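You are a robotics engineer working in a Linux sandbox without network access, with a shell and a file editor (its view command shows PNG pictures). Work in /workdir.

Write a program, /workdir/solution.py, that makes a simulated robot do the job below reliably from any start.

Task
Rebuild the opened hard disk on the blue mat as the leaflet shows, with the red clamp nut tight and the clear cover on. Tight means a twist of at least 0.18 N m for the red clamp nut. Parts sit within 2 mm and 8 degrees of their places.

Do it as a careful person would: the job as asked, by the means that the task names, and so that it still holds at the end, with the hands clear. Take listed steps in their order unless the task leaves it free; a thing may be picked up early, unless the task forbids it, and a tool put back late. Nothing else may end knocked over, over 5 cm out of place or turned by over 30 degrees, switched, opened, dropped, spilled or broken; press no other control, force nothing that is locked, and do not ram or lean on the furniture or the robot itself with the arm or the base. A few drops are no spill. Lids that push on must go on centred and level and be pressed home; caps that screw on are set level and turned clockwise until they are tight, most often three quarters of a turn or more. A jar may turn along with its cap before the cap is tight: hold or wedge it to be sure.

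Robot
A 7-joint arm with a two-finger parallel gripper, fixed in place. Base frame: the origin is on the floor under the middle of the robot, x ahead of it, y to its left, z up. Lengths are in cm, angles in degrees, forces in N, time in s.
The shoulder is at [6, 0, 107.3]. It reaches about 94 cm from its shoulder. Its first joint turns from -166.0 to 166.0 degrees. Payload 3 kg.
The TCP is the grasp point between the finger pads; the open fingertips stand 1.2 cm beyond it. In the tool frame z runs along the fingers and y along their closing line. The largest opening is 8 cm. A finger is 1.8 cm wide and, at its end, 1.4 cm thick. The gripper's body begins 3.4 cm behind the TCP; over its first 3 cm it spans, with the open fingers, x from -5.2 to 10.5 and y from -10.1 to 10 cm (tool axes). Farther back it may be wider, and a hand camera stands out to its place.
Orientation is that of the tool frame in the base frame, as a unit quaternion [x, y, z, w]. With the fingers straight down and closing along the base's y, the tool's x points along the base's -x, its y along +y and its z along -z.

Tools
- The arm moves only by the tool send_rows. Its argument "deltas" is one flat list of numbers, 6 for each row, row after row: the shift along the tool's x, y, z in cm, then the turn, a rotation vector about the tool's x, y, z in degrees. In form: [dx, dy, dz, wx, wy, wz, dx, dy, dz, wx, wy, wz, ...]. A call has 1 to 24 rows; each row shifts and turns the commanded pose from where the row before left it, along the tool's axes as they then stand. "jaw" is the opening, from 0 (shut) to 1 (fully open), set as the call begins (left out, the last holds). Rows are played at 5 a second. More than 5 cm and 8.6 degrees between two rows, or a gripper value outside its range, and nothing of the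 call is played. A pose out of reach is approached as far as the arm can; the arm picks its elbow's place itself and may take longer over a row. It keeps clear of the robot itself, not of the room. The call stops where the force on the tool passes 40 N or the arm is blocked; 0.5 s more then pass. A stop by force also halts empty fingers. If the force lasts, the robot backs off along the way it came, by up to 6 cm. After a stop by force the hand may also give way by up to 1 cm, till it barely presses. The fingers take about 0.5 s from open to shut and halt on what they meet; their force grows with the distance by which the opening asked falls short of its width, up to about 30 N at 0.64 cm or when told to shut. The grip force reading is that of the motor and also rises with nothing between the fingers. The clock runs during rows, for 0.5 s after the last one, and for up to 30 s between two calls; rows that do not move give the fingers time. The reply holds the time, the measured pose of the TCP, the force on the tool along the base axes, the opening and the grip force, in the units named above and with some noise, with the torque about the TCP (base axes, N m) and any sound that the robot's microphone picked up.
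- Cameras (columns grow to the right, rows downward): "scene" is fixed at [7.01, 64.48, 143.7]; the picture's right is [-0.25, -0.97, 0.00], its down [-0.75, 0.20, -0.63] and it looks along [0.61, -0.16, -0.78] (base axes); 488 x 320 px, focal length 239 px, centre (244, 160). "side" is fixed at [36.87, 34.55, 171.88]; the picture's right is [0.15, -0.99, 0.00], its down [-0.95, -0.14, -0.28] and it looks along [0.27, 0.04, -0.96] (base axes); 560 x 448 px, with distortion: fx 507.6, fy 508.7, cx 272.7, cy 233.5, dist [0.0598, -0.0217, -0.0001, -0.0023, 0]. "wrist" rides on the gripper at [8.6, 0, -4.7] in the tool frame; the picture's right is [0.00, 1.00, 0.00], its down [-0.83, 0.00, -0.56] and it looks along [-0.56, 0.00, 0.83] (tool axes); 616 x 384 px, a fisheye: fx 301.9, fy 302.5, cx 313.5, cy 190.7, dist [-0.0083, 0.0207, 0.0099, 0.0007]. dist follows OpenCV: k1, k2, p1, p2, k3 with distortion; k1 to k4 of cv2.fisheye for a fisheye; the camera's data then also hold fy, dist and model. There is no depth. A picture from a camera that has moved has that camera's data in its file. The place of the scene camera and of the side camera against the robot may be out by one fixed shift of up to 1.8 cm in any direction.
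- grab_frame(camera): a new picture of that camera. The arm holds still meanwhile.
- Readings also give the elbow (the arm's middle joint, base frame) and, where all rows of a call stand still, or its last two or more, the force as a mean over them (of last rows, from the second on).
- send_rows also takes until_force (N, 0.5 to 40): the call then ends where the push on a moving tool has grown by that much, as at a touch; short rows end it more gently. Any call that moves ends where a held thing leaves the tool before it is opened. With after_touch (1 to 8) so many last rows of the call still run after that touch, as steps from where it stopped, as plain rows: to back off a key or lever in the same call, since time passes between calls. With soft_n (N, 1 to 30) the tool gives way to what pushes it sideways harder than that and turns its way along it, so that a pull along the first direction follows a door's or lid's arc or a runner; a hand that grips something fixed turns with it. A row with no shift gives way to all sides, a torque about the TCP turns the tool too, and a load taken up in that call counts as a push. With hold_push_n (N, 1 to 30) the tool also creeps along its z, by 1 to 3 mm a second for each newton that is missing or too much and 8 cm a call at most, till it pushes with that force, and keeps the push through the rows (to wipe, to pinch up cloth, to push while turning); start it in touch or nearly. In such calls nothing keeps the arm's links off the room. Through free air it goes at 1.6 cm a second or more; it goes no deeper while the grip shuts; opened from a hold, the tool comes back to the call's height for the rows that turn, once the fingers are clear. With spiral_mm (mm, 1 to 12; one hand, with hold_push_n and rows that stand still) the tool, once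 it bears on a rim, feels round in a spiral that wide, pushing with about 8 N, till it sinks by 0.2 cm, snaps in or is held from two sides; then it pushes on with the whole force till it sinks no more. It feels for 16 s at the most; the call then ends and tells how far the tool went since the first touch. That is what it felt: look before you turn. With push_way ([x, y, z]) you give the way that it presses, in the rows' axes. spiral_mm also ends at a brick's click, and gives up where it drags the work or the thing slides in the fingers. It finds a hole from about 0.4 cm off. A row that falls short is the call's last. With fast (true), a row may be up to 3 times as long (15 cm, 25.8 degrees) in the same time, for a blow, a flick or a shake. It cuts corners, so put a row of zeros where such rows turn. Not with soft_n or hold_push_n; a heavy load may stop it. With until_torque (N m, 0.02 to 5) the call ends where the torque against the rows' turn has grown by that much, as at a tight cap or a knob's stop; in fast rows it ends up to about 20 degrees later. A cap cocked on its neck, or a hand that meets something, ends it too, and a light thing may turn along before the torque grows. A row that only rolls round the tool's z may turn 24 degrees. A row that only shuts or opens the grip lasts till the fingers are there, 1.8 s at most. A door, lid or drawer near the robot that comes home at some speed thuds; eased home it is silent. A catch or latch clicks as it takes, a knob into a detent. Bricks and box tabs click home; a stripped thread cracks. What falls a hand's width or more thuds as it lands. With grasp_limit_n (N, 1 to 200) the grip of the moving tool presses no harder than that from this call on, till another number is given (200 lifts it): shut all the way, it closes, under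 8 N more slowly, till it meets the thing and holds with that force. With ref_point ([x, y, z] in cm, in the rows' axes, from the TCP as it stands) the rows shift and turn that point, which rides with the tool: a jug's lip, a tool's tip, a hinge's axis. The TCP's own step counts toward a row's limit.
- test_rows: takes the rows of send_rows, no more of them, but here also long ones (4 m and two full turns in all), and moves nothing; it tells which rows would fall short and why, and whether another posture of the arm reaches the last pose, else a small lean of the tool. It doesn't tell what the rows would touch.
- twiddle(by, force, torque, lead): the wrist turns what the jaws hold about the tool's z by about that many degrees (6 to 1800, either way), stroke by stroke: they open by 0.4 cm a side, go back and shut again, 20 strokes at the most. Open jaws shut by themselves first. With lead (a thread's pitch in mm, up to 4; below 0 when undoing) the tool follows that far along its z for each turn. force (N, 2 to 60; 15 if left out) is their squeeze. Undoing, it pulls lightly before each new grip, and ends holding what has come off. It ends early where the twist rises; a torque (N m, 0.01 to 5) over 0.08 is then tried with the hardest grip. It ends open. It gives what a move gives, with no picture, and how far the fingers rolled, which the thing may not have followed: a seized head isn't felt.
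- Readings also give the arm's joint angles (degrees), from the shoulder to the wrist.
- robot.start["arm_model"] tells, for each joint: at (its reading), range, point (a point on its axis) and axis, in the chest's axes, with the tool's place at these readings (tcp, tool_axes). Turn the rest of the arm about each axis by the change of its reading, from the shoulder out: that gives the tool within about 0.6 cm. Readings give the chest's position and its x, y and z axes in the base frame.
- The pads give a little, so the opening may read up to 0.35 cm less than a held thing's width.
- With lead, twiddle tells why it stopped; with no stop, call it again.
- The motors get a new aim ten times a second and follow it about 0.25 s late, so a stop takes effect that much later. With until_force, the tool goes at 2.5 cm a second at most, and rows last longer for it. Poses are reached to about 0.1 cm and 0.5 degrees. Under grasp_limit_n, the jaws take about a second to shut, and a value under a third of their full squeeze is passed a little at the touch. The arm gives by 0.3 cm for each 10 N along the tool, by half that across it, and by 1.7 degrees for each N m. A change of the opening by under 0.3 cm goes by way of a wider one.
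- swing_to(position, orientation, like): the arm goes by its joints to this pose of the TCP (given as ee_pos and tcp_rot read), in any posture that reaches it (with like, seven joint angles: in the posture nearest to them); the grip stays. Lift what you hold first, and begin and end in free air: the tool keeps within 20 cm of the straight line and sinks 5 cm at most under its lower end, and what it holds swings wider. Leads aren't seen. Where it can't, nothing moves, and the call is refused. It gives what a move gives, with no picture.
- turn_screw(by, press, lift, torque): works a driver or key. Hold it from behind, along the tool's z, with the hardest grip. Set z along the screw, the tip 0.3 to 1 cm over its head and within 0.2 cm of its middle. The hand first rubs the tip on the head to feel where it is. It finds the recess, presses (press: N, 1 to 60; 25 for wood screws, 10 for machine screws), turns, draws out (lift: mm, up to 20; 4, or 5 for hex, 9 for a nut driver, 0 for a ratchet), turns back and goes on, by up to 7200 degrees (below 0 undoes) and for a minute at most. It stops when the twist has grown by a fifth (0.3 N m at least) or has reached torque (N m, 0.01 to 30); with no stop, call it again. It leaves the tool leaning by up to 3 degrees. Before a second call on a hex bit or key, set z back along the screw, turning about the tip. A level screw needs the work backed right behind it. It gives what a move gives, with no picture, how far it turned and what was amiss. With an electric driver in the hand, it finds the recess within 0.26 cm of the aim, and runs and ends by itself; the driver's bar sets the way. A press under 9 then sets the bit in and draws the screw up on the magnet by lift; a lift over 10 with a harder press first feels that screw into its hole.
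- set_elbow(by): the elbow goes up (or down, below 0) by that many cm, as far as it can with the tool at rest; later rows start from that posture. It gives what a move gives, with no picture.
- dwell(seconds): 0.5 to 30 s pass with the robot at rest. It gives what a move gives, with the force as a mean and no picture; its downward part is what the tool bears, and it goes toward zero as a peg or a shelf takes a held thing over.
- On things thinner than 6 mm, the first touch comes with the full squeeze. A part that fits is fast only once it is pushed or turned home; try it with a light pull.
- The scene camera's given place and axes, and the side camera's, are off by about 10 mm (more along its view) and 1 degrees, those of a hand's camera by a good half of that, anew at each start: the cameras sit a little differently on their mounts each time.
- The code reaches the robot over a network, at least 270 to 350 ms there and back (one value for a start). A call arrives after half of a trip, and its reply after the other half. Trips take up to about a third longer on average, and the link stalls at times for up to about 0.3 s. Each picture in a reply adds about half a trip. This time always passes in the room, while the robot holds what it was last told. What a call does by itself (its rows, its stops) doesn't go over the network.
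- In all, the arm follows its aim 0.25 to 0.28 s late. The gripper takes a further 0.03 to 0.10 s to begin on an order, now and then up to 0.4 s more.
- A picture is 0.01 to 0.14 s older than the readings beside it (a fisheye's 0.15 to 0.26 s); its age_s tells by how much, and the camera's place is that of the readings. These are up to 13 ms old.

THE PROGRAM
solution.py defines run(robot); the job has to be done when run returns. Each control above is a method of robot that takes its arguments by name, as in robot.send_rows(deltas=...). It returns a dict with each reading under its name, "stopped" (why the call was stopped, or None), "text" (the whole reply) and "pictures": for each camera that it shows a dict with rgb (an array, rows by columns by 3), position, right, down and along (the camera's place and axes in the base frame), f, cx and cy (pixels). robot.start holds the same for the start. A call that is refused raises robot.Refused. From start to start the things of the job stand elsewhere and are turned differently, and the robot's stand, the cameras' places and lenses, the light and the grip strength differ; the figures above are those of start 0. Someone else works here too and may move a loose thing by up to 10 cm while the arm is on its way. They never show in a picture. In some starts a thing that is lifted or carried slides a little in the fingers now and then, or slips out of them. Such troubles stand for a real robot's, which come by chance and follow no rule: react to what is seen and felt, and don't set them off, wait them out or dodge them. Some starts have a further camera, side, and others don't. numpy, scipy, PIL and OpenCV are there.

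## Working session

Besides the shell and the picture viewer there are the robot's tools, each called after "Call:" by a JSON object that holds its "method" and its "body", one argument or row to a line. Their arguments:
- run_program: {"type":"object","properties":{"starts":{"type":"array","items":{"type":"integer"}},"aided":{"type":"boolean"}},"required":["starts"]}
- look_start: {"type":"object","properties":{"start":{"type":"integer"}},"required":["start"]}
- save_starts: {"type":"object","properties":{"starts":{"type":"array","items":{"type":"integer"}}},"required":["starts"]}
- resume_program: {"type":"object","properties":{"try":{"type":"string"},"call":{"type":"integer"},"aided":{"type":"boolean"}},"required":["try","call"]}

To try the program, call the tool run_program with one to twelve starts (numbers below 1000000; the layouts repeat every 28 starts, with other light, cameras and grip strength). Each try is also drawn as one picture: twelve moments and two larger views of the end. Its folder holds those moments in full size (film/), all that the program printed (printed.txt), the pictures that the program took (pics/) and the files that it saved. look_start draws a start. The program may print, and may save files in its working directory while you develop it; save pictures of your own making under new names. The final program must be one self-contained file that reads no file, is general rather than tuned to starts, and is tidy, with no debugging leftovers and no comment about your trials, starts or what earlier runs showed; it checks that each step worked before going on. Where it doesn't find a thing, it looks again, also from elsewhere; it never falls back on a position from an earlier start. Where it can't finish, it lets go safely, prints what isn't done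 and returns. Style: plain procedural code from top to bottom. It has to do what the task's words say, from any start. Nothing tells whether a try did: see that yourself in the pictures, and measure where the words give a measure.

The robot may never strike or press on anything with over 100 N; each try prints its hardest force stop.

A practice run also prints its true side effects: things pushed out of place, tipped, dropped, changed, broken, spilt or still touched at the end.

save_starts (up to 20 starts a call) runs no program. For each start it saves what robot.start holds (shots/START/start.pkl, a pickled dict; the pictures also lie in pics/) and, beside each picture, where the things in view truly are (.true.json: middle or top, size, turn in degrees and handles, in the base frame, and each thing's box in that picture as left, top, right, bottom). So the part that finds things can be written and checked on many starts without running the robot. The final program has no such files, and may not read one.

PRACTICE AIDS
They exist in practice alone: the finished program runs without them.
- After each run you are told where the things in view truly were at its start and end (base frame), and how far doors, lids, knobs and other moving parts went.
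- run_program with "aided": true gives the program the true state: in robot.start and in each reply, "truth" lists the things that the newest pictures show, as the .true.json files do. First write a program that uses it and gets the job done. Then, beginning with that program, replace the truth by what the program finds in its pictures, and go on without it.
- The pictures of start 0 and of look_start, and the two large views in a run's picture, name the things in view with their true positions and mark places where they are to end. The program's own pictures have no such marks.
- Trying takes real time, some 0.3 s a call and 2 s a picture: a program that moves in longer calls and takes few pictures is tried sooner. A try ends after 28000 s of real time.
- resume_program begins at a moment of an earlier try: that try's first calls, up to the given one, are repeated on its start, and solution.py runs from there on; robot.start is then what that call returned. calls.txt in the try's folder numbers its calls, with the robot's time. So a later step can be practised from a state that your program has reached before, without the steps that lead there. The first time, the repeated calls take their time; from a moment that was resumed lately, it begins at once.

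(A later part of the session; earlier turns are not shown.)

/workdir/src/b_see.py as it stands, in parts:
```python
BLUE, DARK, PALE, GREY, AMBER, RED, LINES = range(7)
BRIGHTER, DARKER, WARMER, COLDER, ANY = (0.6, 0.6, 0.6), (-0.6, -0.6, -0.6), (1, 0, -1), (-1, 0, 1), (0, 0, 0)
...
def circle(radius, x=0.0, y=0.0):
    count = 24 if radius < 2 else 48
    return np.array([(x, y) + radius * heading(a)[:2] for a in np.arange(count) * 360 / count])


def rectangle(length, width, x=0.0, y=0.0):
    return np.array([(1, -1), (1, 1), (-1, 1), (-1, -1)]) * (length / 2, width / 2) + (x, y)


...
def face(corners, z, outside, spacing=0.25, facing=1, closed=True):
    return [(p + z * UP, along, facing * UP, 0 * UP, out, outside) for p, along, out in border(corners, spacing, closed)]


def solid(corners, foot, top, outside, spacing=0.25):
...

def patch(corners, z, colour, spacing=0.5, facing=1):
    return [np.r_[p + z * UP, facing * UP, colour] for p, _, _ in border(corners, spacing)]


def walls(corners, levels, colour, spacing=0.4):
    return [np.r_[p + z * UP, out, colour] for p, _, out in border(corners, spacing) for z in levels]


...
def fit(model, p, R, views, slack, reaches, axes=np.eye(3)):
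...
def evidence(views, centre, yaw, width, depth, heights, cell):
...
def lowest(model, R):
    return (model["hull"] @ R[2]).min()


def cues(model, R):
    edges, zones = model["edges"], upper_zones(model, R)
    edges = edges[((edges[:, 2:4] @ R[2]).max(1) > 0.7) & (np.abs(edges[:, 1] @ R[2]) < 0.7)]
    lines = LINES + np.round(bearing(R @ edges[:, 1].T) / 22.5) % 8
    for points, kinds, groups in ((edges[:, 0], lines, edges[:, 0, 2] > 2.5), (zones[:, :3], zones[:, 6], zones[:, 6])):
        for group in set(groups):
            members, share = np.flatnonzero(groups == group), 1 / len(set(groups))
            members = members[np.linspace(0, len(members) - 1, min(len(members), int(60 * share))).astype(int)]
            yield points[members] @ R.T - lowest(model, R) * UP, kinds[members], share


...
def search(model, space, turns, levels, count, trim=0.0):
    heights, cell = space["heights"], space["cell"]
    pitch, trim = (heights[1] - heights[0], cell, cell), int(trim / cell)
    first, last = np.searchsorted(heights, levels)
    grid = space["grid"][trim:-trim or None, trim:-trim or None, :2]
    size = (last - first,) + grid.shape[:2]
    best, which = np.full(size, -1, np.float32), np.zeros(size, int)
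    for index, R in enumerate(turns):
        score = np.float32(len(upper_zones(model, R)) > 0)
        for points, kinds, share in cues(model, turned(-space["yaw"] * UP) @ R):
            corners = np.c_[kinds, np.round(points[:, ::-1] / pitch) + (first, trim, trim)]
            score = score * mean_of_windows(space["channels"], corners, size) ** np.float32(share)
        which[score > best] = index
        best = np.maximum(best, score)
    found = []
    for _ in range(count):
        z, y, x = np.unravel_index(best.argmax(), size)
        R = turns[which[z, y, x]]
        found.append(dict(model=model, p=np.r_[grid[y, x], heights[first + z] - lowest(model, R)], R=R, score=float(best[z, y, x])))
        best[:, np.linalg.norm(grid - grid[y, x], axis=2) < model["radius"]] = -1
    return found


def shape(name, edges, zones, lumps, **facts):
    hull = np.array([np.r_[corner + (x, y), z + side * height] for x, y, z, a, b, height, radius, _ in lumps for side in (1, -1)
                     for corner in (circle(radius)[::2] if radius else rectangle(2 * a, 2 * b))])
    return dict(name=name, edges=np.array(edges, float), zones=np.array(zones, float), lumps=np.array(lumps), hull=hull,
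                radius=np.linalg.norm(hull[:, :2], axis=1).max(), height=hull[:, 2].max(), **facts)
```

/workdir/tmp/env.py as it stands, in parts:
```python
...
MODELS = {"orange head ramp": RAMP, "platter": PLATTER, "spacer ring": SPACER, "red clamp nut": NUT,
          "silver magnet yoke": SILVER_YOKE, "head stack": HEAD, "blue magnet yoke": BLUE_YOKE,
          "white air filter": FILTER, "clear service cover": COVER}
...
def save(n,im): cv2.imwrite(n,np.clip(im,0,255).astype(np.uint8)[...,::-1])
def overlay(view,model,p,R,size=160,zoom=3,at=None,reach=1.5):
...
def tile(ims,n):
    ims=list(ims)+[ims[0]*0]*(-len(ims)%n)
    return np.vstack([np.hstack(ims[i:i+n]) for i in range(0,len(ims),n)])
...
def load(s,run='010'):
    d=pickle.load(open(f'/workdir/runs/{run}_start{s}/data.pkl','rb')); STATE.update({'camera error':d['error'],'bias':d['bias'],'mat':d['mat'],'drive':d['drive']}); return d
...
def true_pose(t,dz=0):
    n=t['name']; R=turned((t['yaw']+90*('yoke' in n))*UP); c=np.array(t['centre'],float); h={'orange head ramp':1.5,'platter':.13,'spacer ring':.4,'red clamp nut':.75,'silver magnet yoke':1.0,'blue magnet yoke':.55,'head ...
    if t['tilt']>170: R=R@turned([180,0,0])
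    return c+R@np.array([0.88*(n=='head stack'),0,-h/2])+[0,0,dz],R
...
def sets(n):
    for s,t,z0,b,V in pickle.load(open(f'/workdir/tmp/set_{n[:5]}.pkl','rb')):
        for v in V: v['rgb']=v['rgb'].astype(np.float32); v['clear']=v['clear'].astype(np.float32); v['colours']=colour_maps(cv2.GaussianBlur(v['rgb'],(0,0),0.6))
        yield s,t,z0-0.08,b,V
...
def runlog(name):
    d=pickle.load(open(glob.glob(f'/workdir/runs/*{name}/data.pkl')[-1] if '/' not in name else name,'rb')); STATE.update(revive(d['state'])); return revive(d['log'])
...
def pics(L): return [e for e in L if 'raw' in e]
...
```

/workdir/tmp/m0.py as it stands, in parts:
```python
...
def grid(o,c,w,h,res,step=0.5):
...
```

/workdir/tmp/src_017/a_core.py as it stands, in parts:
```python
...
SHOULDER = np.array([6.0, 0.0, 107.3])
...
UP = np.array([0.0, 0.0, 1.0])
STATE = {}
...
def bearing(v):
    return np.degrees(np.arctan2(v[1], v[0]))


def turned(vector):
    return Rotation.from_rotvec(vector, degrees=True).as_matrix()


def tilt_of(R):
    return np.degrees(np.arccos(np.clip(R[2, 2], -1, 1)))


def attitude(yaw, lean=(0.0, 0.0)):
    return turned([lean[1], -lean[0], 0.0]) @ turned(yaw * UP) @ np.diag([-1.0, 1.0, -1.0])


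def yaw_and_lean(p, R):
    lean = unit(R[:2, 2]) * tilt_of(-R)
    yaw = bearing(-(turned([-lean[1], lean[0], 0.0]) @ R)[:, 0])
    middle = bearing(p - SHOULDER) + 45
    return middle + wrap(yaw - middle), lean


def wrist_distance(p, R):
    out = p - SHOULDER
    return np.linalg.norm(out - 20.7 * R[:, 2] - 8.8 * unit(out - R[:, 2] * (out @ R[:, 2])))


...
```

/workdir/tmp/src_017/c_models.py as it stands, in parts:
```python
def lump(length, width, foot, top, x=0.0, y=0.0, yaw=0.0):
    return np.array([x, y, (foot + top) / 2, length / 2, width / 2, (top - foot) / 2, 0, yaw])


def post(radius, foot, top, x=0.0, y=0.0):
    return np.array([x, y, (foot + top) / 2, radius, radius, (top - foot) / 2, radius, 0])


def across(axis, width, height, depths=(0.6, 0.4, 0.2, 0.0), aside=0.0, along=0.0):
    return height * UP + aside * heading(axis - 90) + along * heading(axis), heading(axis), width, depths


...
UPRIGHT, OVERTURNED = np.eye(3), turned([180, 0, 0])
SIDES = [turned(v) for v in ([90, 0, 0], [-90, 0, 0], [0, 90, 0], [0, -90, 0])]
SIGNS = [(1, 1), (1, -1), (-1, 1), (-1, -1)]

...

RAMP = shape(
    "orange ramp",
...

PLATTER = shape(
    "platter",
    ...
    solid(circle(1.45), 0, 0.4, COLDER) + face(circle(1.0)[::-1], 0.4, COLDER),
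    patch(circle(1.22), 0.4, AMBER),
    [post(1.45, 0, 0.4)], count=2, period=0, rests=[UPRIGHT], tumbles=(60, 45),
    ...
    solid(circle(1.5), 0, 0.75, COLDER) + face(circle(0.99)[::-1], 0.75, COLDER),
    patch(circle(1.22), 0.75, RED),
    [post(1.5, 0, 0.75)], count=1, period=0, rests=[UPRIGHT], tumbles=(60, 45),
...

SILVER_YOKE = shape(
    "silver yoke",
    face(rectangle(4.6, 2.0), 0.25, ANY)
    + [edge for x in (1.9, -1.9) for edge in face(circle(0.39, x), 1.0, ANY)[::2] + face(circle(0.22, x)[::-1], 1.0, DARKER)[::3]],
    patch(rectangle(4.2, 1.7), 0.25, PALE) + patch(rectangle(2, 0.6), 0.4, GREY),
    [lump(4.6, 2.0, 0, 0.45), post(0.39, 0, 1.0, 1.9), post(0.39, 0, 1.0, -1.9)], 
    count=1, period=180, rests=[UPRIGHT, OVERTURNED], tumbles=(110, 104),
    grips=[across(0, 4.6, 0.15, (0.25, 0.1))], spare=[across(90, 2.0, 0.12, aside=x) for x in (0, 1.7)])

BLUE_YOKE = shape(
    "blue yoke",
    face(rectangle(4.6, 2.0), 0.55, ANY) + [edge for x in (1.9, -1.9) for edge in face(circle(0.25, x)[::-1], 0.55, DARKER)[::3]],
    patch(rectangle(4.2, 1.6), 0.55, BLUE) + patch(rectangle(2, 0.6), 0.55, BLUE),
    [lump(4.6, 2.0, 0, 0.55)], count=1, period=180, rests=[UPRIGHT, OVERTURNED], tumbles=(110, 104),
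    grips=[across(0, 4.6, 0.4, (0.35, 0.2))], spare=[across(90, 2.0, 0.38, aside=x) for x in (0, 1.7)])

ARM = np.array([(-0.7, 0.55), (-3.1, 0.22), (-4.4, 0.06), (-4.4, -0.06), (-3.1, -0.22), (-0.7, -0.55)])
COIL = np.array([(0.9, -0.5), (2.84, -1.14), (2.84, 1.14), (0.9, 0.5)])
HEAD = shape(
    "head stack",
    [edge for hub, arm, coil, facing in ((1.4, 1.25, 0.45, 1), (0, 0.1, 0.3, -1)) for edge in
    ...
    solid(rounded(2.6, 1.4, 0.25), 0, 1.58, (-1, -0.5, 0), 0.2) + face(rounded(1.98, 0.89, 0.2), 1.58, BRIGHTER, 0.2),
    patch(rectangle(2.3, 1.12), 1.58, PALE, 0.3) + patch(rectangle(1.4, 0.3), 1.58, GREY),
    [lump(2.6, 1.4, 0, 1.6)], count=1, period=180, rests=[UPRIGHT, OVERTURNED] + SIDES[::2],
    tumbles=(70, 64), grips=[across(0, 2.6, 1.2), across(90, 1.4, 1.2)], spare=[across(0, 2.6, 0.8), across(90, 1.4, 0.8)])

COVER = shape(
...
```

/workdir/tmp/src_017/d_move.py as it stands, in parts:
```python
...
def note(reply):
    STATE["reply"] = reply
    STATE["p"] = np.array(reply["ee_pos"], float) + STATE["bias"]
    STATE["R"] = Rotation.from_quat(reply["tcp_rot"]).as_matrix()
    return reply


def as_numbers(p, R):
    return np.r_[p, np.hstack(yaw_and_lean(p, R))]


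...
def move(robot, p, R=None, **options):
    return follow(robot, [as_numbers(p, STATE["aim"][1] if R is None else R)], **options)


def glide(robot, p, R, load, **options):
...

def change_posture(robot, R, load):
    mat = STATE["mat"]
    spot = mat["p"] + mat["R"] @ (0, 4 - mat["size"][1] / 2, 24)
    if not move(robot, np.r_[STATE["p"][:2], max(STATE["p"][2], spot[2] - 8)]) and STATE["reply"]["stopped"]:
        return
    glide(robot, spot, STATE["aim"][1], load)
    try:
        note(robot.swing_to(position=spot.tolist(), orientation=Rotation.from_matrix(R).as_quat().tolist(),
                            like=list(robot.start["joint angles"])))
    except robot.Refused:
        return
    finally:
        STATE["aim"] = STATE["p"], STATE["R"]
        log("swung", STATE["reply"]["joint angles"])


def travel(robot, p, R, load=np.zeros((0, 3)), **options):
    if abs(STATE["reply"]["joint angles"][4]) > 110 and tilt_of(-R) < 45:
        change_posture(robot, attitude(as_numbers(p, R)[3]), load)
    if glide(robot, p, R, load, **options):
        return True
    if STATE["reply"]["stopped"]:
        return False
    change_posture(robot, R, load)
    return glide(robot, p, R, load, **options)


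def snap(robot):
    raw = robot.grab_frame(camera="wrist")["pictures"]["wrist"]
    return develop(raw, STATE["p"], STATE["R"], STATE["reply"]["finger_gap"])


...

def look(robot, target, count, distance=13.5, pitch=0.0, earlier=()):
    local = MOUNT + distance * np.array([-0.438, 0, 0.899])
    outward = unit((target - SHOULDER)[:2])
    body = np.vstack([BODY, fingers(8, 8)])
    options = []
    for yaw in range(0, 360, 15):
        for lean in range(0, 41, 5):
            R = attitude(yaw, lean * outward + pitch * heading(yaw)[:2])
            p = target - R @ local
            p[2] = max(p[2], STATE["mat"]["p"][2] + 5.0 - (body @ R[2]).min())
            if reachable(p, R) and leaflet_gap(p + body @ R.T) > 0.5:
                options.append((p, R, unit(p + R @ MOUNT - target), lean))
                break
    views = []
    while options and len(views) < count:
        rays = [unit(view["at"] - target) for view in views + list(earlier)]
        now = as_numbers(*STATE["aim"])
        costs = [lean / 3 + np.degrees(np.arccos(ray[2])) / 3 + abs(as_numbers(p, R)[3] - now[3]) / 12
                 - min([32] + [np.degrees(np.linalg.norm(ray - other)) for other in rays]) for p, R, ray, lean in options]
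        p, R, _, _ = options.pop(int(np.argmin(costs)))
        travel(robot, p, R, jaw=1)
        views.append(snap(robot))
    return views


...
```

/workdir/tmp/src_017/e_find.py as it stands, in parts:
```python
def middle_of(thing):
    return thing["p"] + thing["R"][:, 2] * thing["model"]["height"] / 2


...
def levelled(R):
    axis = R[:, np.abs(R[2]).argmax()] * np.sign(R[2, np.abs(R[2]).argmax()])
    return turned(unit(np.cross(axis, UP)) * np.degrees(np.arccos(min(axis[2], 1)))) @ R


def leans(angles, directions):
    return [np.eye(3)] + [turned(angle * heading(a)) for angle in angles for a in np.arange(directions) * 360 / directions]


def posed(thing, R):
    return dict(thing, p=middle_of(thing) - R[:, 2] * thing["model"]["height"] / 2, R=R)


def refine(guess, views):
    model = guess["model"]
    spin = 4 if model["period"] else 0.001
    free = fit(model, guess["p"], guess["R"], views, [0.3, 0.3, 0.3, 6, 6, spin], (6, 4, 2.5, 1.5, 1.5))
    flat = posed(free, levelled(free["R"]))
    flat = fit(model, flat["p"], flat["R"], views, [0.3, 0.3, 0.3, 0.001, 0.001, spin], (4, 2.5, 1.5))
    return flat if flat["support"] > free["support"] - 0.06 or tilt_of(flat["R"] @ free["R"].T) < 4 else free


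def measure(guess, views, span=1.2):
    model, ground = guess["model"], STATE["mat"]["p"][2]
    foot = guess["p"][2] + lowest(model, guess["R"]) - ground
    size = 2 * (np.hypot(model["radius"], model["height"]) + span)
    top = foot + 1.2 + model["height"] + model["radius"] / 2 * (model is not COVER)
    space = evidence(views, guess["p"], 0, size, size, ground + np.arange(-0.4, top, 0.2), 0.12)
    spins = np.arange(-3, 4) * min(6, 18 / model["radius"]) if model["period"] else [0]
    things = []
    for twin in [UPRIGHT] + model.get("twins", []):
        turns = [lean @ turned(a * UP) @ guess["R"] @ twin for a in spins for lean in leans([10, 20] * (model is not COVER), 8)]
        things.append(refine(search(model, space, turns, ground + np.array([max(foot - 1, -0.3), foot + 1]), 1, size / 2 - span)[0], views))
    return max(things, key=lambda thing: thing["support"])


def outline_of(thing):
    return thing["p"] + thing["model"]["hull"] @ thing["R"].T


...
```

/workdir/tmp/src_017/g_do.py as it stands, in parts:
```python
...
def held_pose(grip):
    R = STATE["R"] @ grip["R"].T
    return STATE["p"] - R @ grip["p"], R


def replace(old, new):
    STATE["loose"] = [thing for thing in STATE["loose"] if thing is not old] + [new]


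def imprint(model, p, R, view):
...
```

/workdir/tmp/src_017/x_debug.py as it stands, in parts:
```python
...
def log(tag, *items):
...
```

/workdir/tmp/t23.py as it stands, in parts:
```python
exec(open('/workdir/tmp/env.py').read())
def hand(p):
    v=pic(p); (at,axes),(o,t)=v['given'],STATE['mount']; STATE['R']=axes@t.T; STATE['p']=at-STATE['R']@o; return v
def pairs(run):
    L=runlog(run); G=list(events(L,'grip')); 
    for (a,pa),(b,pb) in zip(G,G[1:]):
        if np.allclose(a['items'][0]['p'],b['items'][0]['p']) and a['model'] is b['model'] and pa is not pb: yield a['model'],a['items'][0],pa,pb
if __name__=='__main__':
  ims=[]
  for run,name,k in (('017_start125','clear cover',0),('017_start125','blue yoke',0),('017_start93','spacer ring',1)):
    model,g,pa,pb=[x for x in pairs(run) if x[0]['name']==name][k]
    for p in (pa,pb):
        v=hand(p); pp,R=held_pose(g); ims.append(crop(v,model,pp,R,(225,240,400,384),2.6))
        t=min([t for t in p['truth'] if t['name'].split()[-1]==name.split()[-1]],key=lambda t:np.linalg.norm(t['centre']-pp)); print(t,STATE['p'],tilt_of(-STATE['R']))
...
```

View /workdir/tmp/a.png

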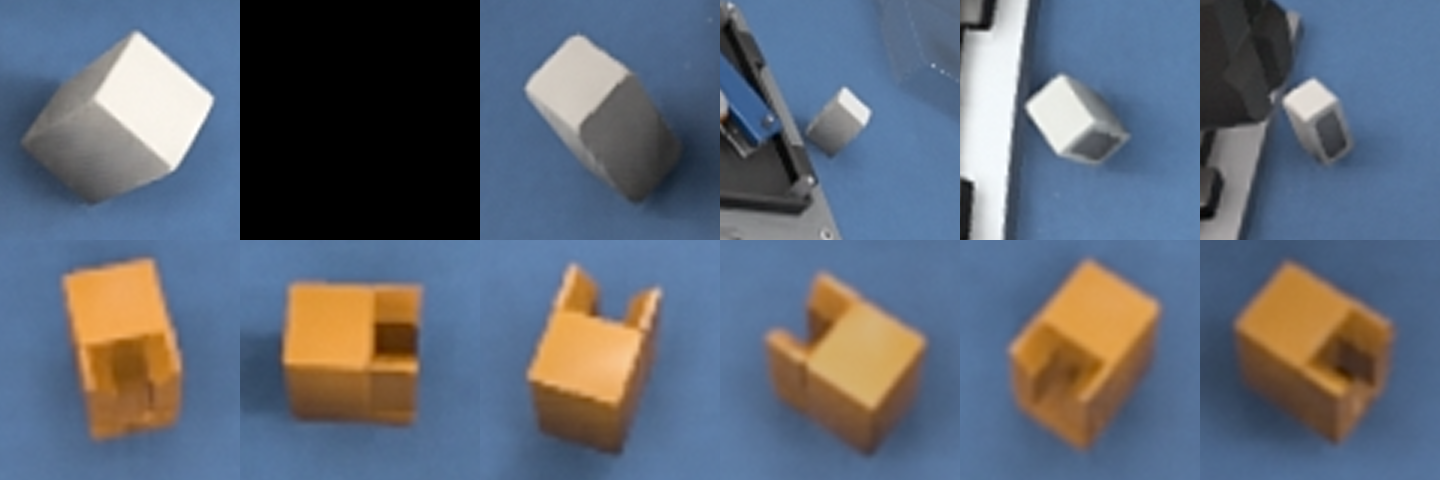

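```bash
cd /workdir; python3 - <<'E'
p='src/b_see.py'; s=open(p).read()
s=s.replace('''def patch(corners, z''','''def on_front(edges):
    return [(*(turned([0, 90, 0]) @ v for v in edge[:5]), edge[5]) for edge in edges]


def patch(corners, z''',1)
open(p,'w').write(s)
p='src/c_models.py'; s=open(p).read()
s=s.replace('''SIDES = [turned(v) for v in ([90, 0, 0], [-90, 0, 0], [0, 90, 0], [0, -90, 0])]
''','''ON_SIDE, ON_END = turned([90, 0, 0]), turned([0, 90, 0])
HALF_TURNS = [UPRIGHT, OVERTURNED, turned([0, 180, 0]), turned([0, 0, 180])]
''')
a=s.index('RAMP = shape('); b=s.index('PLATTER = shape(')
s=s[:a]+'''SLOT = np.array([(-1.45, 0.38), (-1.15, 0.18), (-0.35, 0.18), (-0.35, -0.18), (-1.15, -0.18), (-1.45, -0.38)])
RAMP = shape(
    "orange ramp",
    [edge for edge in solid(rectangle(1.4, 1.0), 0, 1.5, COLDER, 0.15) if edge[0][0] < 0.69 or edge[0][2] < 1.5]
    + face(np.array([(0.19, -0.35), (0.19, 0.35)]), 1.5, DARKER, 0.06, closed=False)
    + on_front(face(SLOT, 0.7, DARKER, 0.15, closed=False)),
    patch(rectangle(0.5, 0.6, -0.3), 1.5, AMBER, 0.2) + patch(rectangle(1.0, 0.6), 0, AMBER, 0.3, -1)
    + walls(rectangle(1.4, 1.0), (0.3, 0.7, 1.1), AMBER, 0.3),
    [lump(1.4, 1.0, 0, 1.5)], count=1, period=360, rests=[UPRIGHT, ON_SIDE], doubt=0.5,
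    twins=HALF_TURNS[1:] + [ON_END @ turn for turn in HALF_TURNS], tumbles=(70, 64),
    grips=[across(90, 1.0, 1.15)], spare=[across(90, 1.0, 0.75), across(0, 1.4, 0.75)])

'''+s[b:]
s=s.replace('''    patch(circle(1.22), 0.4, AMBER),''','''    patch(circle(1.22), 0.4, AMBER) + walls(circle(1.45), [0.2], AMBER),''')
s=s.replace('''    patch(circle(1.22), 0.75, RED),''','''    patch(circle(1.22), 0.75, RED) + walls(circle(1.5), [0.4], RED),''')
a=s.index('SILVER_YOKE = shape('); b=s.index('ARM = np.array')
s=s[:a]+'''SILVER_YOKE = shape(
    "silver yoke",
    face(rectangle(4.6, 2.0), 0.25, ANY) + face(rectangle(4.6, 2.0), 0, ANY, facing=-1)
    + [edge for x in (1.9, -1.9) for edge in face(circle(0.39, x), 1.0, ANY)[::2] + face(circle(0.22, x)[::-1], 1.0, DARKER)[::3]
       + face(circle(0.22, x)[::-1], 0, DARKER, facing=-1)[::3]],
    patch(rectangle(4.2, 1.7), 0.25, PALE) + patch(rectangle(2, 0.6), 0.4, GREY) + patch(rectangle(3.0, 1.4), 0, PALE, facing=-1),
    [lump(4.6, 2.0, 0, 0.45), post(0.39, 0, 1.0, 1.9), post(0.39, 0, 1.0, -1.9)],
    count=1, period=180, rests=[UPRIGHT, OVERTURNED], twins=[OVERTURNED], tumbles=(110, 104),
    grips=[across(0, 4.6, 0.15, (0.25, 0.1))], spare=[across(90, 2.0, 0.12, aside=x) for x in (0, 1.7)])

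BLUE_YOKE = shape(
    "blue yoke",
    face(rectangle(4.6, 2.0), 0.55, ANY) + face(rectangle(4.6, 2.0), 0.3, ANY, facing=-1)
    + [edge for x in (1.9, -1.9) for z, facing in ((0.55, 1), (0.3, -1)) for edge in face(circle(0.25, x)[::-1], z, DARKER, facing=facing)[::3]],
    patch(rectangle(4.2, 1.6), 0.55, BLUE) + patch(rectangle(2, 0.6), 0.55, BLUE)
    + patch(rectangle(4.2, 1.8), 0.3, BLUE, facing=-1) + patch(rectangle(1.6, 0.5), 0, GREY, facing=-1),
    [lump(4.6, 2.0, 0, 0.55)], count=1, period=180, rests=[UPRIGHT, OVERTURNED], twins=[OVERTURNED], tumbles=(110, 104),
    grips=[across(0, 4.6, 0.4, (0.35, 0.2))], spare=[across(90, 2.0, 0.38, aside=x) for x in (0, 1.7)])

'''+s[b:]
s=s.replace('''    patch(rectangle(2.3, 1.12), 1.58, PALE, 0.3) + patch(rectangle(1.4, 0.3), 1.58, GREY),
    [lump(2.6, 1.4, 0, 1.6)], count=1, period=180, rests=[UPRIGHT, OVERTURNED] + SIDES[::2],
''','''    patch(rectangle(2.3, 1.12), 1.58, PALE, 0.3) + patch(rectangle(1.4, 0.3), 1.58, GREY)
    + patch(rectangle(2, 0.8), 0, PALE, 0.3, -1) + walls(rectangle(2.6, 1.4), (0.4, 0.8, 1.2), PALE),
    [lump(2.6, 1.4, 0, 1.6)], count=1, period=180, rests=[UPRIGHT, ON_SIDE, ON_END], twins=[OVERTURNED, ON_SIDE, ON_SIDE.T],
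''')
open(p,'w').write(s)
p='src/e_find.py'; s=open(p).read()
a=s.index('def refine('); b=s.index('def outline_of(')
s=s[:a]+'''def refine(guess, views):
    model = guess["model"]
    spin = 4 if model["period"] else 0.001
    free = fit(model, guess["p"], guess["R"], views, [0.3, 0.3, 0.3, 6, 6, spin], (6, 4, 2.5, 1.5, 1.5))
    flat = posed(free, levelled(free["R"]))
    flat = fit(model, flat["p"], flat["R"], views, [0.3, 0.3, 0.3, 0.001, 0.001, spin], (4, 2.5, 1.5))
    slight = tilt_of(flat["R"] @ free["R"].T) < min(4, 10 / model["radius"])
    return flat if slight or flat["support"] > free["support"] - 0.06 else free


def measure(guess, views, span=1.2):
    model, ground = guess["model"], STATE["mat"]["p"][2]
    foot = max(guess["p"][2] + lowest(model, guess["R"]) - ground, 0)
    size = 2 * (np.hypot(model["radius"], model["height"]) + span)
    top = foot + 1.2 + np.ptp(model["hull"] @ guess["R"][2]) + min(model["radius"] / 2, 1.6)
    space = evidence(views, guess["p"], 0, size, size, ground + np.arange(-0.4, top, 0.2), 0.12)
    spins = np.arange(-3, 4) * min(6, 18 / model["radius"]) if model["period"] else [0]
    slopes = leans(np.array([10, 20]) * min(1, 3.5 / model["radius"]), 8)
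    turns = [slope @ turned(a * UP) @ guess["R"] for a in spins for slope in slopes]
    thing = refine(search(model, space, turns, ground + np.array([max(foot - 1, -0.3), foot + 1]), 1, size / 2 - span)[0], views)
    twins = [refine(posed(thing, thing["R"] @ twin), views) for twin in model.get("twins", [])]
    return max([thing] + twins, key=lambda thing: thing["surplus"])


'''+s[b:]
open(p,'w').write(s)
E
cat > tmp/t30.py <<'E'
exec(open('/workdir/tmp/env.py').read())
for n in sys.argv[1:]:
  n=[k for k in MODELS if k.startswith(n)][0]; model=MODELS[n]
  for s,t,z0,b,V in sets(n):
    STATE['mat']=dict(p=np.array([0,0,z0])); p,R=true_pose(t)
    t0=time.time(); th=refine(dict(model=model,p=p,R=R),V)
    tw=[refine(posed(th,th['R']@w),V) for w in model['twins']]
    g=posed(th,th['R']@model['twins'][0]); m=measure(g,V)
    print(n[:6],s,t['tilt'],'true %.2f*%.2f %.0f'%(th['support'],th['colour'],th['surplus']),'| twins',' '.join('%.0f'%x['surplus'] for x in tw),'| from twin: %.0f'%m['surplus'],m['p']-th['p'],'%.0f'%np.degrees(Rotation.from_matrix(m['R']@th['R'].T).magnitude()),'%.1fs'%(time.time()-t0))
E
python3 tmp/t30.py orange white head silver blue
```

```text
orange 59 0 true 0.84*1.00 80 | twins 62 58 39 40 40 31 27 | from twin: 81 [-0.  0. -0.] 0 3.2s
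orange 60 0 true 0.80*1.00 82 | twins 60 55 41 29 28 22 19 | from twin: 81 [ 0. -0.  0.] 0 3.3s
orange 62 0 true 0.79*1.00 79 | twins 49 52 33 29 38 14 18 | from twin: 77 [0. 0. 0.] 0 4.2s
orange 63 0 true 0.76*1.00 66 | twins 42 35 31 36 20 37 20 | from twin: 68 [-0. -0.  0.] 0 3.6s
orange 65 0 true 0.73*1.00 68 | twins 47 44 32 34 35 17 20 | from twin: 70 [-0. -0. -0.] 0 3.4s
orange 66 0 true 0.71*1.00 63 | twins 39 41 20 39 28 19 23 | from twin: 66 [-0. -0.  0.] 0 3.5s
orange 69 0 true 0.80*1.00 72 | twins 48 37 26 40 22 17 21 | from twin: 73 [-0.  0. -0.] 0 4.0s
orange 70 0 true 0.77*1.00 66 | twins 53 35 24 28 23 20 19 | from twin: 68 [-0. -0. -0.] 0 3.5s
orange 77 0 true 0.52*0.60 26 | twins 14 17 7 0 8 2 -13 | from twin: 28 [0. 0. 0.] 0 3.1s
orange 79 0 true 0.84*1.00 79 | twins 57 41 27 39 34 25 25 | from twin: 74 [-0.  0. -0.] 0 4.5s
orange 81 0 true 0.71*1.00 64 | twins 45 48 33 28 25 24 6 | from twin: 63 [0. 0. 0.] 0 4.4s
white  59 0 true 0.83*1.00 101 | twins 49 20 13 | from twin: 102 [-0. -0.  0.] 0 2.3s
white  60 0 true 0.87*1.00 109 | twins 69 4 -24 | from twin: 109 [0. 0. 0.] 0 2.1s
white  62 0 true 0.92*1.00 122 | twins 76 -7 2 | from twin: 123 [ 0.  0. -0.] 0 2.0s
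white  63 0 true 0.87*1.00 110 | twins 65 5 11 | from twin: 108 [ 0. -0.  0.] 0 2.8s
white  65 0 true 0.87*1.00 110 | twins 66 2 7 | from twin: 112 [ 0. -0. -0.] 0 2.2s
white  66 0 true 0.86*1.00 108 | twins 62 16 -6 | from twin: 108 [-0.  0. -0.] 0 2.6s
white  69 0 true 0.90*1.00 118 | twins 71 -5 -7 | from twin: 118 [ 0.  0. -0.] 0 2.5s
white  70 0 true 0.84*1.00 102 | twins 55 7 1 | from twin: 102 [0. 0. 0.] 0 2.2s
white  77 0 true 0.82*1.00 98 | twins 51 -2 -8 | from twin: 97 [-0. -0. -0.] 0 2.2s
white  79 0 true 0.87*1.00 109 | twins 60 5 16 | from twin: 110 [-0. -0. -0.] 0 2.1s
white  81 0 true 0.91*1.00 119 | twins 76 9 17 | from twin: 119 [-0. -0.  0.] 0 1.9s
head s 59 0 true 0.81*0.99 105 | twins 67 | from twin: 102 [0. 0. 0.] 0 1.5s
head s 60 8 true 0.78*0.90 99 | twins 67 | from twin: 99 [0. 0. 0.] 0 1.7s
head s 62 0 true 0.86*0.97 119 | twins 66 | from twin: 117 [ 0.  0. -0.] 0 1.6s
head s 63 0 true 0.81*0.99 105 | twins 57 | from twin: 104 [ 0. -0.  0.] 0 1.8s
head s 65 5 true 0.79*0.96 101 | twins 52 | from twin: 104 [0. 0. 0.] 0 1.5s
head s 66 0 true 0.81*1.00 107 | twins 51 | from twin: 106 [ 0. -0. -0.] 0 1.4s
head s 69 180 true 0.75*1.00 91 | twins 43 | from twin: 92 [ 0.  0. -0.] 0 1.5s
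head s 70 22 true 0.43*0.91 10 | twins 31 | from twin: 101 [-0.09 -0.16  0.05] 11 1.8s
head s 77 0 true 0.86*0.93 118 | twins 59 | from twin: 118 [-0.  0. -0.] 0 1.6s
head s 79 16 true 0.85*0.96 115 | twins 73 | from twin: 114 [0.01 0.   0.  ] 0 2.0s
head s 81 0 true 0.83*0.85 110 | twins 44 | from twin: 110 [-0. -0.  0.] 0 1.4s
silver 59 0 true 0.84*0.91 123 | twins 55 | from twin: 129 [ 0.  0. -0.] 0 1.9s
silver 60 0 true 0.85*0.88 127 | twins 16 | from twin: 128 [ 0.  0. -0.] 0 1.8s
silver 62 0 true 0.83*0.87 121 | twins 17 | from twin: 54 [-0.    0.    0.25] 180 1.7s
silver 63 0 true 0.85*0.87 128 | twins 56 | from twin: 126 [0. 0. 0.] 0 1.7s
silver 65 0 true 0.85*0.93 126 | twins 54 | from twin: 127 [ 0. -0. -0.] 0 1.6s
silver 66 0 true 0.92*0.82 145 | twins 65 | from twin: 136 [ 0.  0. -0.] 0 1.4s
silver 69 0 true 0.83*0.89 120 | twins 2 | from twin: 55 [0.   0.   0.26] 180 1.5s
silver 70 0 true 0.88*0.85 136 | twins 19 | from twin: 99 [ 0.  0. -0.] 0 1.7s
silver 77 0 true 0.77*0.82 106 | twins 20 | from twin: 39 [-0.01 -0.    0.21] 180 2.0s
silver 79 0 true 0.83*0.87 120 | twins 16 | from twin: 53 [-0.    0.    0.25] 180 2.1s
silver 81 0 true 0.85*0.88 127 | twins 3 | from twin: 55 [0.   0.01 0.25] 180 2.1s
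blue m 59 0 true 0.94*1.00 113 | twins 113 | from twin: -8 [-1.63  1.05  0.36] 17 1.9s
blue m 60 0 true 0.81*0.94 85 | twins 86 | from twin: -12 [-1.38  1.43  0.9 ] 180 1.5s
blue m 62 0 true 0.94*1.00 112 | twins 112 | from twin: -3 [-0.32  0.26  0.72] 23 1.5s
blue m 63 0 true 0.96*1.00 116 | twins 117 | from twin: -7 [-1.07 -0.3   1.48] 11 1.4s
blue m 65 0 true 0.87*1.00 99 | twins 99 | from twin: -36 [ 0.66 -0.48  2.36] 167 1.6s
blue m 66 0 true 0.93*1.00 110 | twins 111 | from twin: -26 [-0.31  0.27  2.28] 163 1.7s
blue m 69 0 true 0.88*1.00 100 | twins 101 | from twin: -13 [-1.39  1.43  0.91] 180 1.5s
blue m 70 0 true 0.90*0.97 105 | twins 106 | from twin: -11 [-1.5   1.3   0.94] 180 1.5s
blue m 77 0 true 0.86*1.00 97 | twins 98 | from twin: -7 [-1.21  1.73  0.03] 0 1.6s
blue m 79 0 true 0.83*1.00 90 | twins 87 | from twin: -13 [ 0.52 -0.24  0.86] 180 1.5s
blue m 81 0 true 0.90*1.00 104 | twins 105 | from twin: -10 [-1.15  1.34  1.3 ] 180 1.7s
```

```bash
cd /workdir; python3 - <<'E'
p='src/b_see.py'; s=open(p).read()
s=s.replace('''def cues(model, R):''','''def footing(model, R):
    return np.r_[R[:2, 2] * model["height"] / 2, lowest(model, R)]


def cues(model, R):''')
s=s.replace("yield points[members] @ R.T - lowest(model, R) * UP,","yield points[members] @ R.T - footing(model, R),")
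s=s.replace("p=np.r_[grid[y, x], heights[first + z] - lowest(model, R)], R=R,","p=np.r_[grid[y, x], heights[first + z]] - footing(model, R), R=R,")
open(p,'w').write(s)
p='src/e_find.py'; s=open(p).read()
a=s.index('def measure('); b=s.index('def outline_of(')
s=s[:a]+'''def measure(guess, views, span=1.2):
    model, ground = guess["model"], STATE["mat"]["p"][2]
    foot = max(guess["p"][2] + lowest(model, guess["R"]) - ground, 0)
    size = 2 * (np.hypot(model["radius"], model["height"]) + span)
    top = foot + 1.2 + np.ptp(model["hull"] @ guess["R"][2]) + min(model["radius"] / 2, 1.6)
    space = evidence(views, middle_of(guess), 0, size, size, ground + np.arange(-0.4, top, 0.2), 0.12)
    levels = ground + np.array([max(foot - 1, -0.3), foot + 1])

    def best_of(turns):
        return refine(search(model, space, turns, levels, 1, size / 2 - span)[0], views)

    spins = np.arange(-3, 4) * min(6, 18 / model["radius"]) if model["period"] else [0]
    slopes = leans(np.array([10, 20]) * min(1, 3.5 / model["radius"]), 8)
    turns = [slope @ turned(a * UP) @ guess["R"] for a in spins for slope in slopes]
    things = [best_of(turns)] + [best_of([R @ twin for R in turns]) for twin in model.get("twins", [])]
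    return max(things, key=lambda thing: thing["surplus"] * thing["colour"])


'''+s[b:]
open(p,'w').write(s)
E
sed -i 's/^    t0=time.time(); th=/    th=/; s/^    g=posed/    t0=time.time(); g=posed/' tmp/t30.py; python3 tmp/t30.py orange white head silver blue | cut -d'|' -f1,3 | awk '{printf "%s%s", $0, (NR%2?"   ||   ":"\n")}' | sed 's/  */ /g'
```

```text
orange 59 0 true 0.84*1.00 80 | from twin: 76 [ 0. 0. -0.] 0 4.1s || orange 60 0 true 0.80*1.00 82 | from twin: 81 [ 0. -0. 0.] 0 3.8s
orange 62 0 true 0.79*1.00 79 | from twin: 79 [ 0. 0. -0.] 0 3.7s || orange 63 0 true 0.76*1.00 66 | from twin: 65 [-0. -0. 0.] 0 2.9s
orange 65 0 true 0.73*1.00 68 | from twin: 71 [-0. -0. -0.] 0 3.3s || orange 66 0 true 0.71*1.00 63 | from twin: 64 [-0. -0. 0.] 0 3.0s
orange 69 0 true 0.80*1.00 72 | from twin: 75 [ 0. 0. -0.] 0 2.8s || orange 70 0 true 0.77*1.00 66 | from twin: 69 [-0. -0. -0.] 0 3.1s
orange 77 0 true 0.52*0.60 26 | from twin: 19 [ 0.01 -0. 1.51] 180 2.9s || orange 79 0 true 0.84*1.00 79 | from twin: 78 [ 0. 0. -0.] 0 2.8s
orange 81 0 true 0.71*1.00 64 | from twin: 67 [ 0. -0. 0.] 0 2.8s || white 59 0 true 0.83*1.00 101 | from twin: 101 [-0. -0. 0.] 0 1.9s
white 60 0 true 0.87*1.00 109 | from twin: 109 [-0. 0. 0.] 0 1.9s || white 62 0 true 0.92*1.00 122 | from twin: 121 [ 0. 0. -0.] 0 1.6s
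white 63 0 true 0.87*1.00 110 | from twin: 108 [0. 0. 0.] 0 1.5s || white 65 0 true 0.87*1.00 110 | from twin: 110 [-0. -0. 0.] 0 1.6s
white 66 0 true 0.86*1.00 108 | from twin: 106 [-0. -0. 0.] 0 1.9s || white 69 0 true 0.90*1.00 118 | from twin: 118 [ 0. 0. -0.] 0 1.6s
white 70 0 true 0.84*1.00 102 | from twin: 102 [-0. -0. 0.] 0 1.7s || white 77 0 true 0.82*1.00 98 | from twin: 98 [-0. 0. -0.] 0 2.0s
white 79 0 true 0.87*1.00 109 | from twin: 109 [-0. -0. -0.] 0 1.6s || white 81 0 true 0.91*1.00 119 | from twin: 119 [-0. -0. 0.] 0 1.8s
head s 59 0 true 0.81*0.99 105 | from twin: 101 [ 0. -0. -0.] 0 1.5s || head s 60 8 true 0.78*0.90 99 | from twin: 97 [-0. 0. -0.] 0 1.3s
head s 62 0 true 0.86*0.97 119 | from twin: 119 [ 0. -0. -0.] 0 1.2s || head s 63 0 true 0.81*0.99 105 | from twin: 105 [-0. -0. 0.] 0 1.4s
head s 65 5 true 0.79*0.96 101 | from twin: 103 [ 0. 0. -0.] 0 1.2s || head s 66 0 true 0.81*1.00 107 | from twin: 108 [-0. 0. 0.] 0 1.3s
head s 69 180 true 0.75*1.00 91 | from twin: 92 [-0. -0. 0.] 0 1.3s || head s 70 22 true 0.43*0.91 10 | from twin: 106 [-0.09 -0.16 0.05] 11 1.5s
head s 77 0 true 0.86*0.93 118 | from twin: 118 [-0. 0. -0.] 0 1.3s || head s 79 16 true 0.85*0.96 115 | from twin: 118 [0.01 0. 0. ] 1 1.6s
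head s 81 0 true 0.83*0.85 110 | from twin: 108 [ 0. -0. -0.] 0 1.4s || silver 59 0 true 0.84*0.91 123 | from twin: 122 [ 0. 0. -0.] 0 1.1s
silver 60 0 true 0.85*0.88 127 | from twin: 130 [-0. 0. 0.] 0 1.2s || silver 62 0 true 0.83*0.87 121 | from twin: 123 [ 0. 0. -0.] 0 1.1s
silver 63 0 true 0.85*0.87 128 | from twin: 129 [0. 0. 0.] 0 1.1s || silver 65 0 true 0.85*0.93 126 | from twin: 126 [-0. -0. 0.] 0 1.2s
silver 66 0 true 0.92*0.82 145 | from twin: 144 [ 0. -0. 0.] 0 1.3s || silver 69 0 true 0.83*0.89 120 | from twin: 118 [ 0. -0. -0.] 0 1.1s
silver 70 0 true 0.88*0.85 136 | from twin: 136 [-0. 0. 0.] 0 1.2s || silver 77 0 true 0.77*0.82 106 | from twin: 105 [ 0. -0. 0.] 0 1.1s
silver 79 0 true 0.83*0.87 120 | from twin: 117 [-0. -0. 0.] 0 1.1s || silver 81 0 true 0.85*0.88 127 | from twin: 128 [0. 0. 0.] 0 1.1s
blue m 59 0 true 0.94*1.00 113 | from twin: 113 [ 0. -0. 0.] 0 1.0s || blue m 60 0 true 0.81*0.94 85 | from twin: 85 [-0. -0. 0.] 0 1.4s
blue m 62 0 true 0.94*1.00 112 | from twin: 111 [ 0. 0. -0.] 0 1.0s || blue m 63 0 true 0.96*1.00 116 | from twin: 114 [-0. -0. -0.] 0 1.1s
blue m 65 0 true 0.87*1.00 99 | from twin: 100 [-0. -0. 0.] 0 1.4s || blue m 66 0 true 0.93*1.00 110 | from twin: 112 [-0. 0. -0.] 0 1.0s
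blue m 69 0 true 0.88*1.00 100 | from twin: 100 [ 0. 0. -0.] 0 1.1s || blue m 70 0 true 0.90*0.97 105 | from twin: 104 [ 0. -0. 0.] 0 1.2s
blue m 77 0 true 0.86*1.00 97 | from twin: 98 [ 0. -0. -0.] 0 1.2s || blue m 79 0 true 0.83*1.00 90 | from twin: 87 [-0. 0. 0.] 0 1.1s
blue m 81 0 true 0.90*1.00 104 | from twin: 105 [ 0. -0. 0.] 0 1.1s || 
```

```bash
cd /workdir; python3 - <<'E'
exec(open('/workdir/tmp/env.py').read())
ims=[]
for s,t,z0,b,V in sets('orange head ramp'):
    if s==77:
        STATE['mat']=dict(p=np.array([0,0,z0])); p,R=true_pose(t); print(t); th=refine(dict(model=RAMP,p=p,R=R),V)
        for v in V: ims.append(overlay(v,RAMP,th['p'],th['R'],110,4)); print(v['at']-p)
save('tmp/a.png',tile(ims,3))
E
```

```text
{'name': 'orange head ramp', 'centre': [48.8, 59.8, 75.9], 'size': [1.4, 1.0, 1.5], 'yaw': 143.0, 'tilt': 0, 'foot_top_z': [75.2, 76.7]}
[-6.55 -1.05 11.94]
[ 0.54  2.96 11.89]
[-2.01  9.58 11.9 ]
```

View /workdir/tmp/a.png

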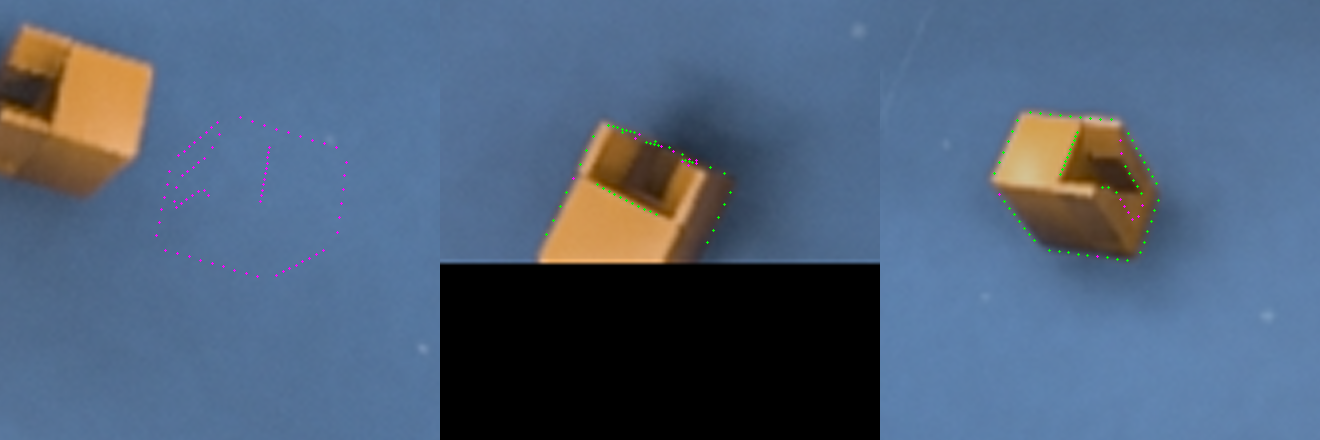

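```bash
cd /workdir; sed -n 396,408p runs/017_start116/calls.txt; python3 - <<'E'
exec(open('/workdir/tmp/env.py').read())
L=runlog('017_start116'); P=pics(L)
for i in range(127,135): l=P[i]['last']; R=Rotation.from_quat(l['tcp_rot']).as_matrix(); p=np.array(l['ee_pos']); print(i,l['clock'],p,l['joint angles'],as_numbers(p,R)[3:],'roll %.0f'%(as_numbers(p,R)[3]-bearing(p-SHOULDER)-45),'wd %.1f'%wrist_distance(p,R))
print(P[130]['last']['text'])
st=pickle.load(open('shots/4/start.pkl','rb')); print([(j['range']) for j in st['arm_model']['joints']] if 'joints' in st['arm_model'] else st['arm_model'])
E
```

```text
396 892.2 s grab_frame
397 896.2 s send_rows
398 896.5 s grab_frame
399 899.4 s send_rows
400 900.5 s send_rows
401 903.6 s send_rows
402 908.5 s swing_to
403 911.6 s send_rows
404 911.9 s grab_frame
405 915.5 s send_rows
406 915.8 s grab_frame
407 921.8 s send_rows
408 922.1 s grab_frame
127 871.3 [65.21 50.28 77.29] [28.8, 61.2, 19.0, 74.1, -56.8, 40.8, -95.4] [173.89  24.81  -3.17] roll 89 wd 64.9
128 877.1 [62.61 40.09 80.1 ] [0.2, 50.8, 32.8, 103.5, -64.1, 15.2, -147.0] [224.67  18.02  17.52] roll 144 wd 54.1
129 891.9 [61.21 38.46 84.42] [-2.9, 49.6, 45.1, 95.9, -42.6, 53.0, -165.7] [224.67   0.26  -0.02] roll 145 wd 58.5
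130 896.2 [61.15 42.37 84.48] [13.0, 46.2, 29.7, 90.8, -27.9, 50.3, -81.2] [134.46   0.26   0.02] roll 52 wd 60.7
131 911.6 [73.57 27.59 87.4 ] [157.7, -79.2, -101.4, 76.0, -76.3, 81.7, -83.5] [135.08  -0.12   0.3 ] roll 68 wd 64.2
132 915.5 [73.47 26.17 87.64] [155.1, -81.5, -98.0, 77.7, -79.8, 84.2, -158.5] [210.16  -0.22  -0.06] roll 144 wd 63.7
133 921.8 [75.14 27.49 87.66] [161.1, -76.6, -105.7, 70.8, -71.5, 80.0, 3.3] [45.18 -0.24  0.27] roll -22 wd 65.7
134 928.2 [74.35 26.77 81.71] [159.6, -80.7, -108.0, 73.6, -75.4, 75.8, -17.2] [67.   -0.22  0.13] roll 1 wd 64.8
clock: 896.2
ee_pos: [61.15, 42.37, 84.48]
tcp_rot: [0.922, -0.387, 0.002, -0.001]
force: [-0.1, -0.8, 0.6]
mean force: [0.09, 0.17, -0.12]
ft_torque: [-0.01, -0.01, -0.04]
finger_gap: 8.0
grip_force: 0.1
joint angles: [13.0, 46.2, 29.7, 90.8, -27.9, 50.3, -81.2]
elbow: [32.12, 10.17, 123.99]
joints allow a turn about the tool's z of: [240.0, -140.0]
chest position: [0.01, -0.0, 107.3]
chest axes: [[1.0, 0.0, 0.0], [0.0, 1.0, 0.0], [0.0, 0.0, 1.0]]
{'at': [56.76, -1.42, 0.07, 126.34, 0.0, 55.08, 56.83], 'range': [[-164.0, 164.0], [-99.0, 99.0], [-164.0, 164.0], [6.0, 174.0], [-164.0, 164.0], [-33.0, 179.0], [-209.0, 119.0]], 'point': [[6.0, 0.0, 0.0], [6.0, 0.0, 0.0], [5.57, -0.65, 31.59], [10.08, 6.25, 31.79], [29.89, 36.56, 16.58], [29.89, 36.56, 16.58], [34.71, 43.93, 5.88]], 'axis': [[0.0, 0.0, 1.0], [-0.8364, 0.5481, 0.0], [-0.0136, -0.0207, 0.9997], [-0.8371, 0.547, 0.0], [0.4486, 0.6864, -0.5724], [-0.8371, 0.547, 0.0], [0.0001, 0.0, -1.0]], 'slides': [False, False, False, False, False, False, False], 'tcp': [34.71, 43.93, -4.12], 'tool_axes': [[-1.0, 0.0, -0.0001], [0.0, 1.0, 0.0], [0.0001, 0.0, -1.0]]}
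```

```bash
cd /workdir; python3 - <<'E'
p='src/d_move.py'; s=open(p).read()
a=s.index('def change_posture('); b=s.index('def snap(')
s=s[:a]+'''def change_posture(robot, R, load):
    mat = STATE["mat"]
    spot = mat["p"] + mat["R"] @ (0, 4 - mat["size"][1] / 2, 24)
    if not move(robot, np.r_[STATE["p"][:2], max(STATE["p"][2], spot[2] - 8)]) and STATE["reply"]["stopped"]:
        return
    glide(robot, spot, STATE["aim"][1], load)
    turn = bearing(spot - SHOULDER)
    elbow_up = [turn, 15, 0, 115, 0, 50, turn - yaw_and_lean(spot, R)[0]]
    try:
        note(robot.swing_to(position=spot.tolist(), orientation=Rotation.from_matrix(R).as_quat().tolist(), like=elbow_up))
    except robot.Refused:
        note(robot.dwell(seconds=0.5))
    STATE["aim"] = STATE["p"], STATE["R"]
    log("swung", STATE["reply"]["joint angles"])


def travel(robot, p, R, load=np.zeros((0, 3)), **options):
    if abs(STATE["reply"]["joint angles"][4]) > 110 and tilt_of(-R) < 45:
        change_posture(robot, attitude(as_numbers(p, R)[3]), load)
    for attempt in range(3):
        if attempt == 2:
            change_posture(robot, R, load)
        if glide(robot, p, R, load, **options):
            return True
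        log("short", STATE["p"] - p, STATE["reply"]["joint angles"])
        if STATE["reply"]["stopped"]:
            break
    return False


'''+s[b:]
s=s.replace("def look(robot, target, count, distance=13.5, pitch=0.0, earlier=()):","def look(robot, target, count, distance=13.5, pitch=0.0, earlier=(), apart=32):")
s=s.replace("- min([32] + [np.degrees","- min([apart] + [np.degrees")
s=s.replace('''        costs = [lean / 3 + np.degrees(np.arccos(ray[2])) / 3''','''        costs = [lean / 3 + abs(np.degrees(np.arccos(ray[2])) - 2.3 * max(pitch, 0)) / 3''')
open(p,'w').write(s)
E
python3 - <<'E'
exec(open('/workdir/tmp/env.py').read())
exec(open('/workdir/tmp/t23.py').read().split("if __name__")[0])
import collections
rows=[]
for run in ('017_start125','017_start93','017_start116','017_start115','017_start98','017_start105','017_start118'):
  for model,g,pa,pb in list(pairs(run)):
    v=hand(pa); imp=imprint(model,*held_pose(g),v); v=hand(pb); p,R=held_pose(g); tool=STATE['R']
    still=fit(imp,p,R,[v],[0.03,0.02,0.03,0.3,0.5,0.3],(2.5,1.5),tool)
    sag=max((fit(imp,p-z*UP,R,[v],[0.02,0.02,0.2,0.5,0.5,0.5],(5,3,2,1.5)) for z in (0.15,0.35,0.55)),key=lambda s:s['support'])
    gen=max((fit(imp,p+z*tool[:,2],R,[v],[0.2,0.02,0.2,0.5,5,0.5],(7,4,2.5,1.5),tool) for z in (0,0.25,-0.25,0.5)),key=lambda s:s['support'])
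    if max(sag['support'],gen['support'])>still['support']+0.08 or still['support']<0.6: print(run,model['name'][:8],'still %.2f sag %.2f gen %.2f'%(still['support'],sag['support'],gen['support']),sag['p']-p,gen['change'],'lean %.0f'%tilt_of(-tool))
E
```

```text
017_start125 orange r still 0.72 sag 0.72 gen 0.81 [-0.  0. -0.] [ 0.04  0.   -0.01  0.04  2.05 -0.  ] lean 0
017_start125 platter still 0.63 sag 0.83 gen 0.85 [ 0.   -0.   -0.06] [ 0.02  0.    0.05 -0.44 -0.18  0.  ] lean 0
017_start125 blue yok still 0.17 sag 0.92 gen 0.92 [ 0.    0.   -0.28] [ 0.05 -0.    0.01  0.14  0.38 -0.06] lean 0
017_start125 clear co still 0.18 sag 0.36 gen 0.59 [ 0.  -0.  -0.5] [ 0.18  0.   -0.16  0.07 -9.66  0.01] lean 0
017_start93 spacer r still 0.16 sag 0.78 gen 0.80 [-0.    0.   -0.31] [-0.03  0.    0.09  0.03 -0.18  0.  ] lean 0
017_start93 clear co still 0.51 sag 0.51 gen 0.52 [-0.01 -0.   -0.06] [-0.09  0.   -0.   -0.14 -1.12 -0.04] lean 32
017_start116 clear co still 0.50 sag 0.51 gen 0.51 [ 0.  0. -0.] [-0.   -0.    0.25  0.04  0.08  0.05] lean 1
017_start98 clear co still 0.45 sag 0.45 gen 0.48 [ 0.    0.01 -0.01] [-0.04  0.01  0.03 -0.22 -0.1   0.04] lean 15
017_start105 clear co still 0.39 sag 0.42 gen 0.41 [ 0.    0.   -0.01] [ 0.01 -0.    0.25  0.18  0.2  -0.18] lean 0
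017_start118 clear co still 0.53 sag 0.52 gen 0.53 [-0.    0.01 -0.01] [-0.02  0.    0.26  0.02 -0.28  0.03] lean 0
```

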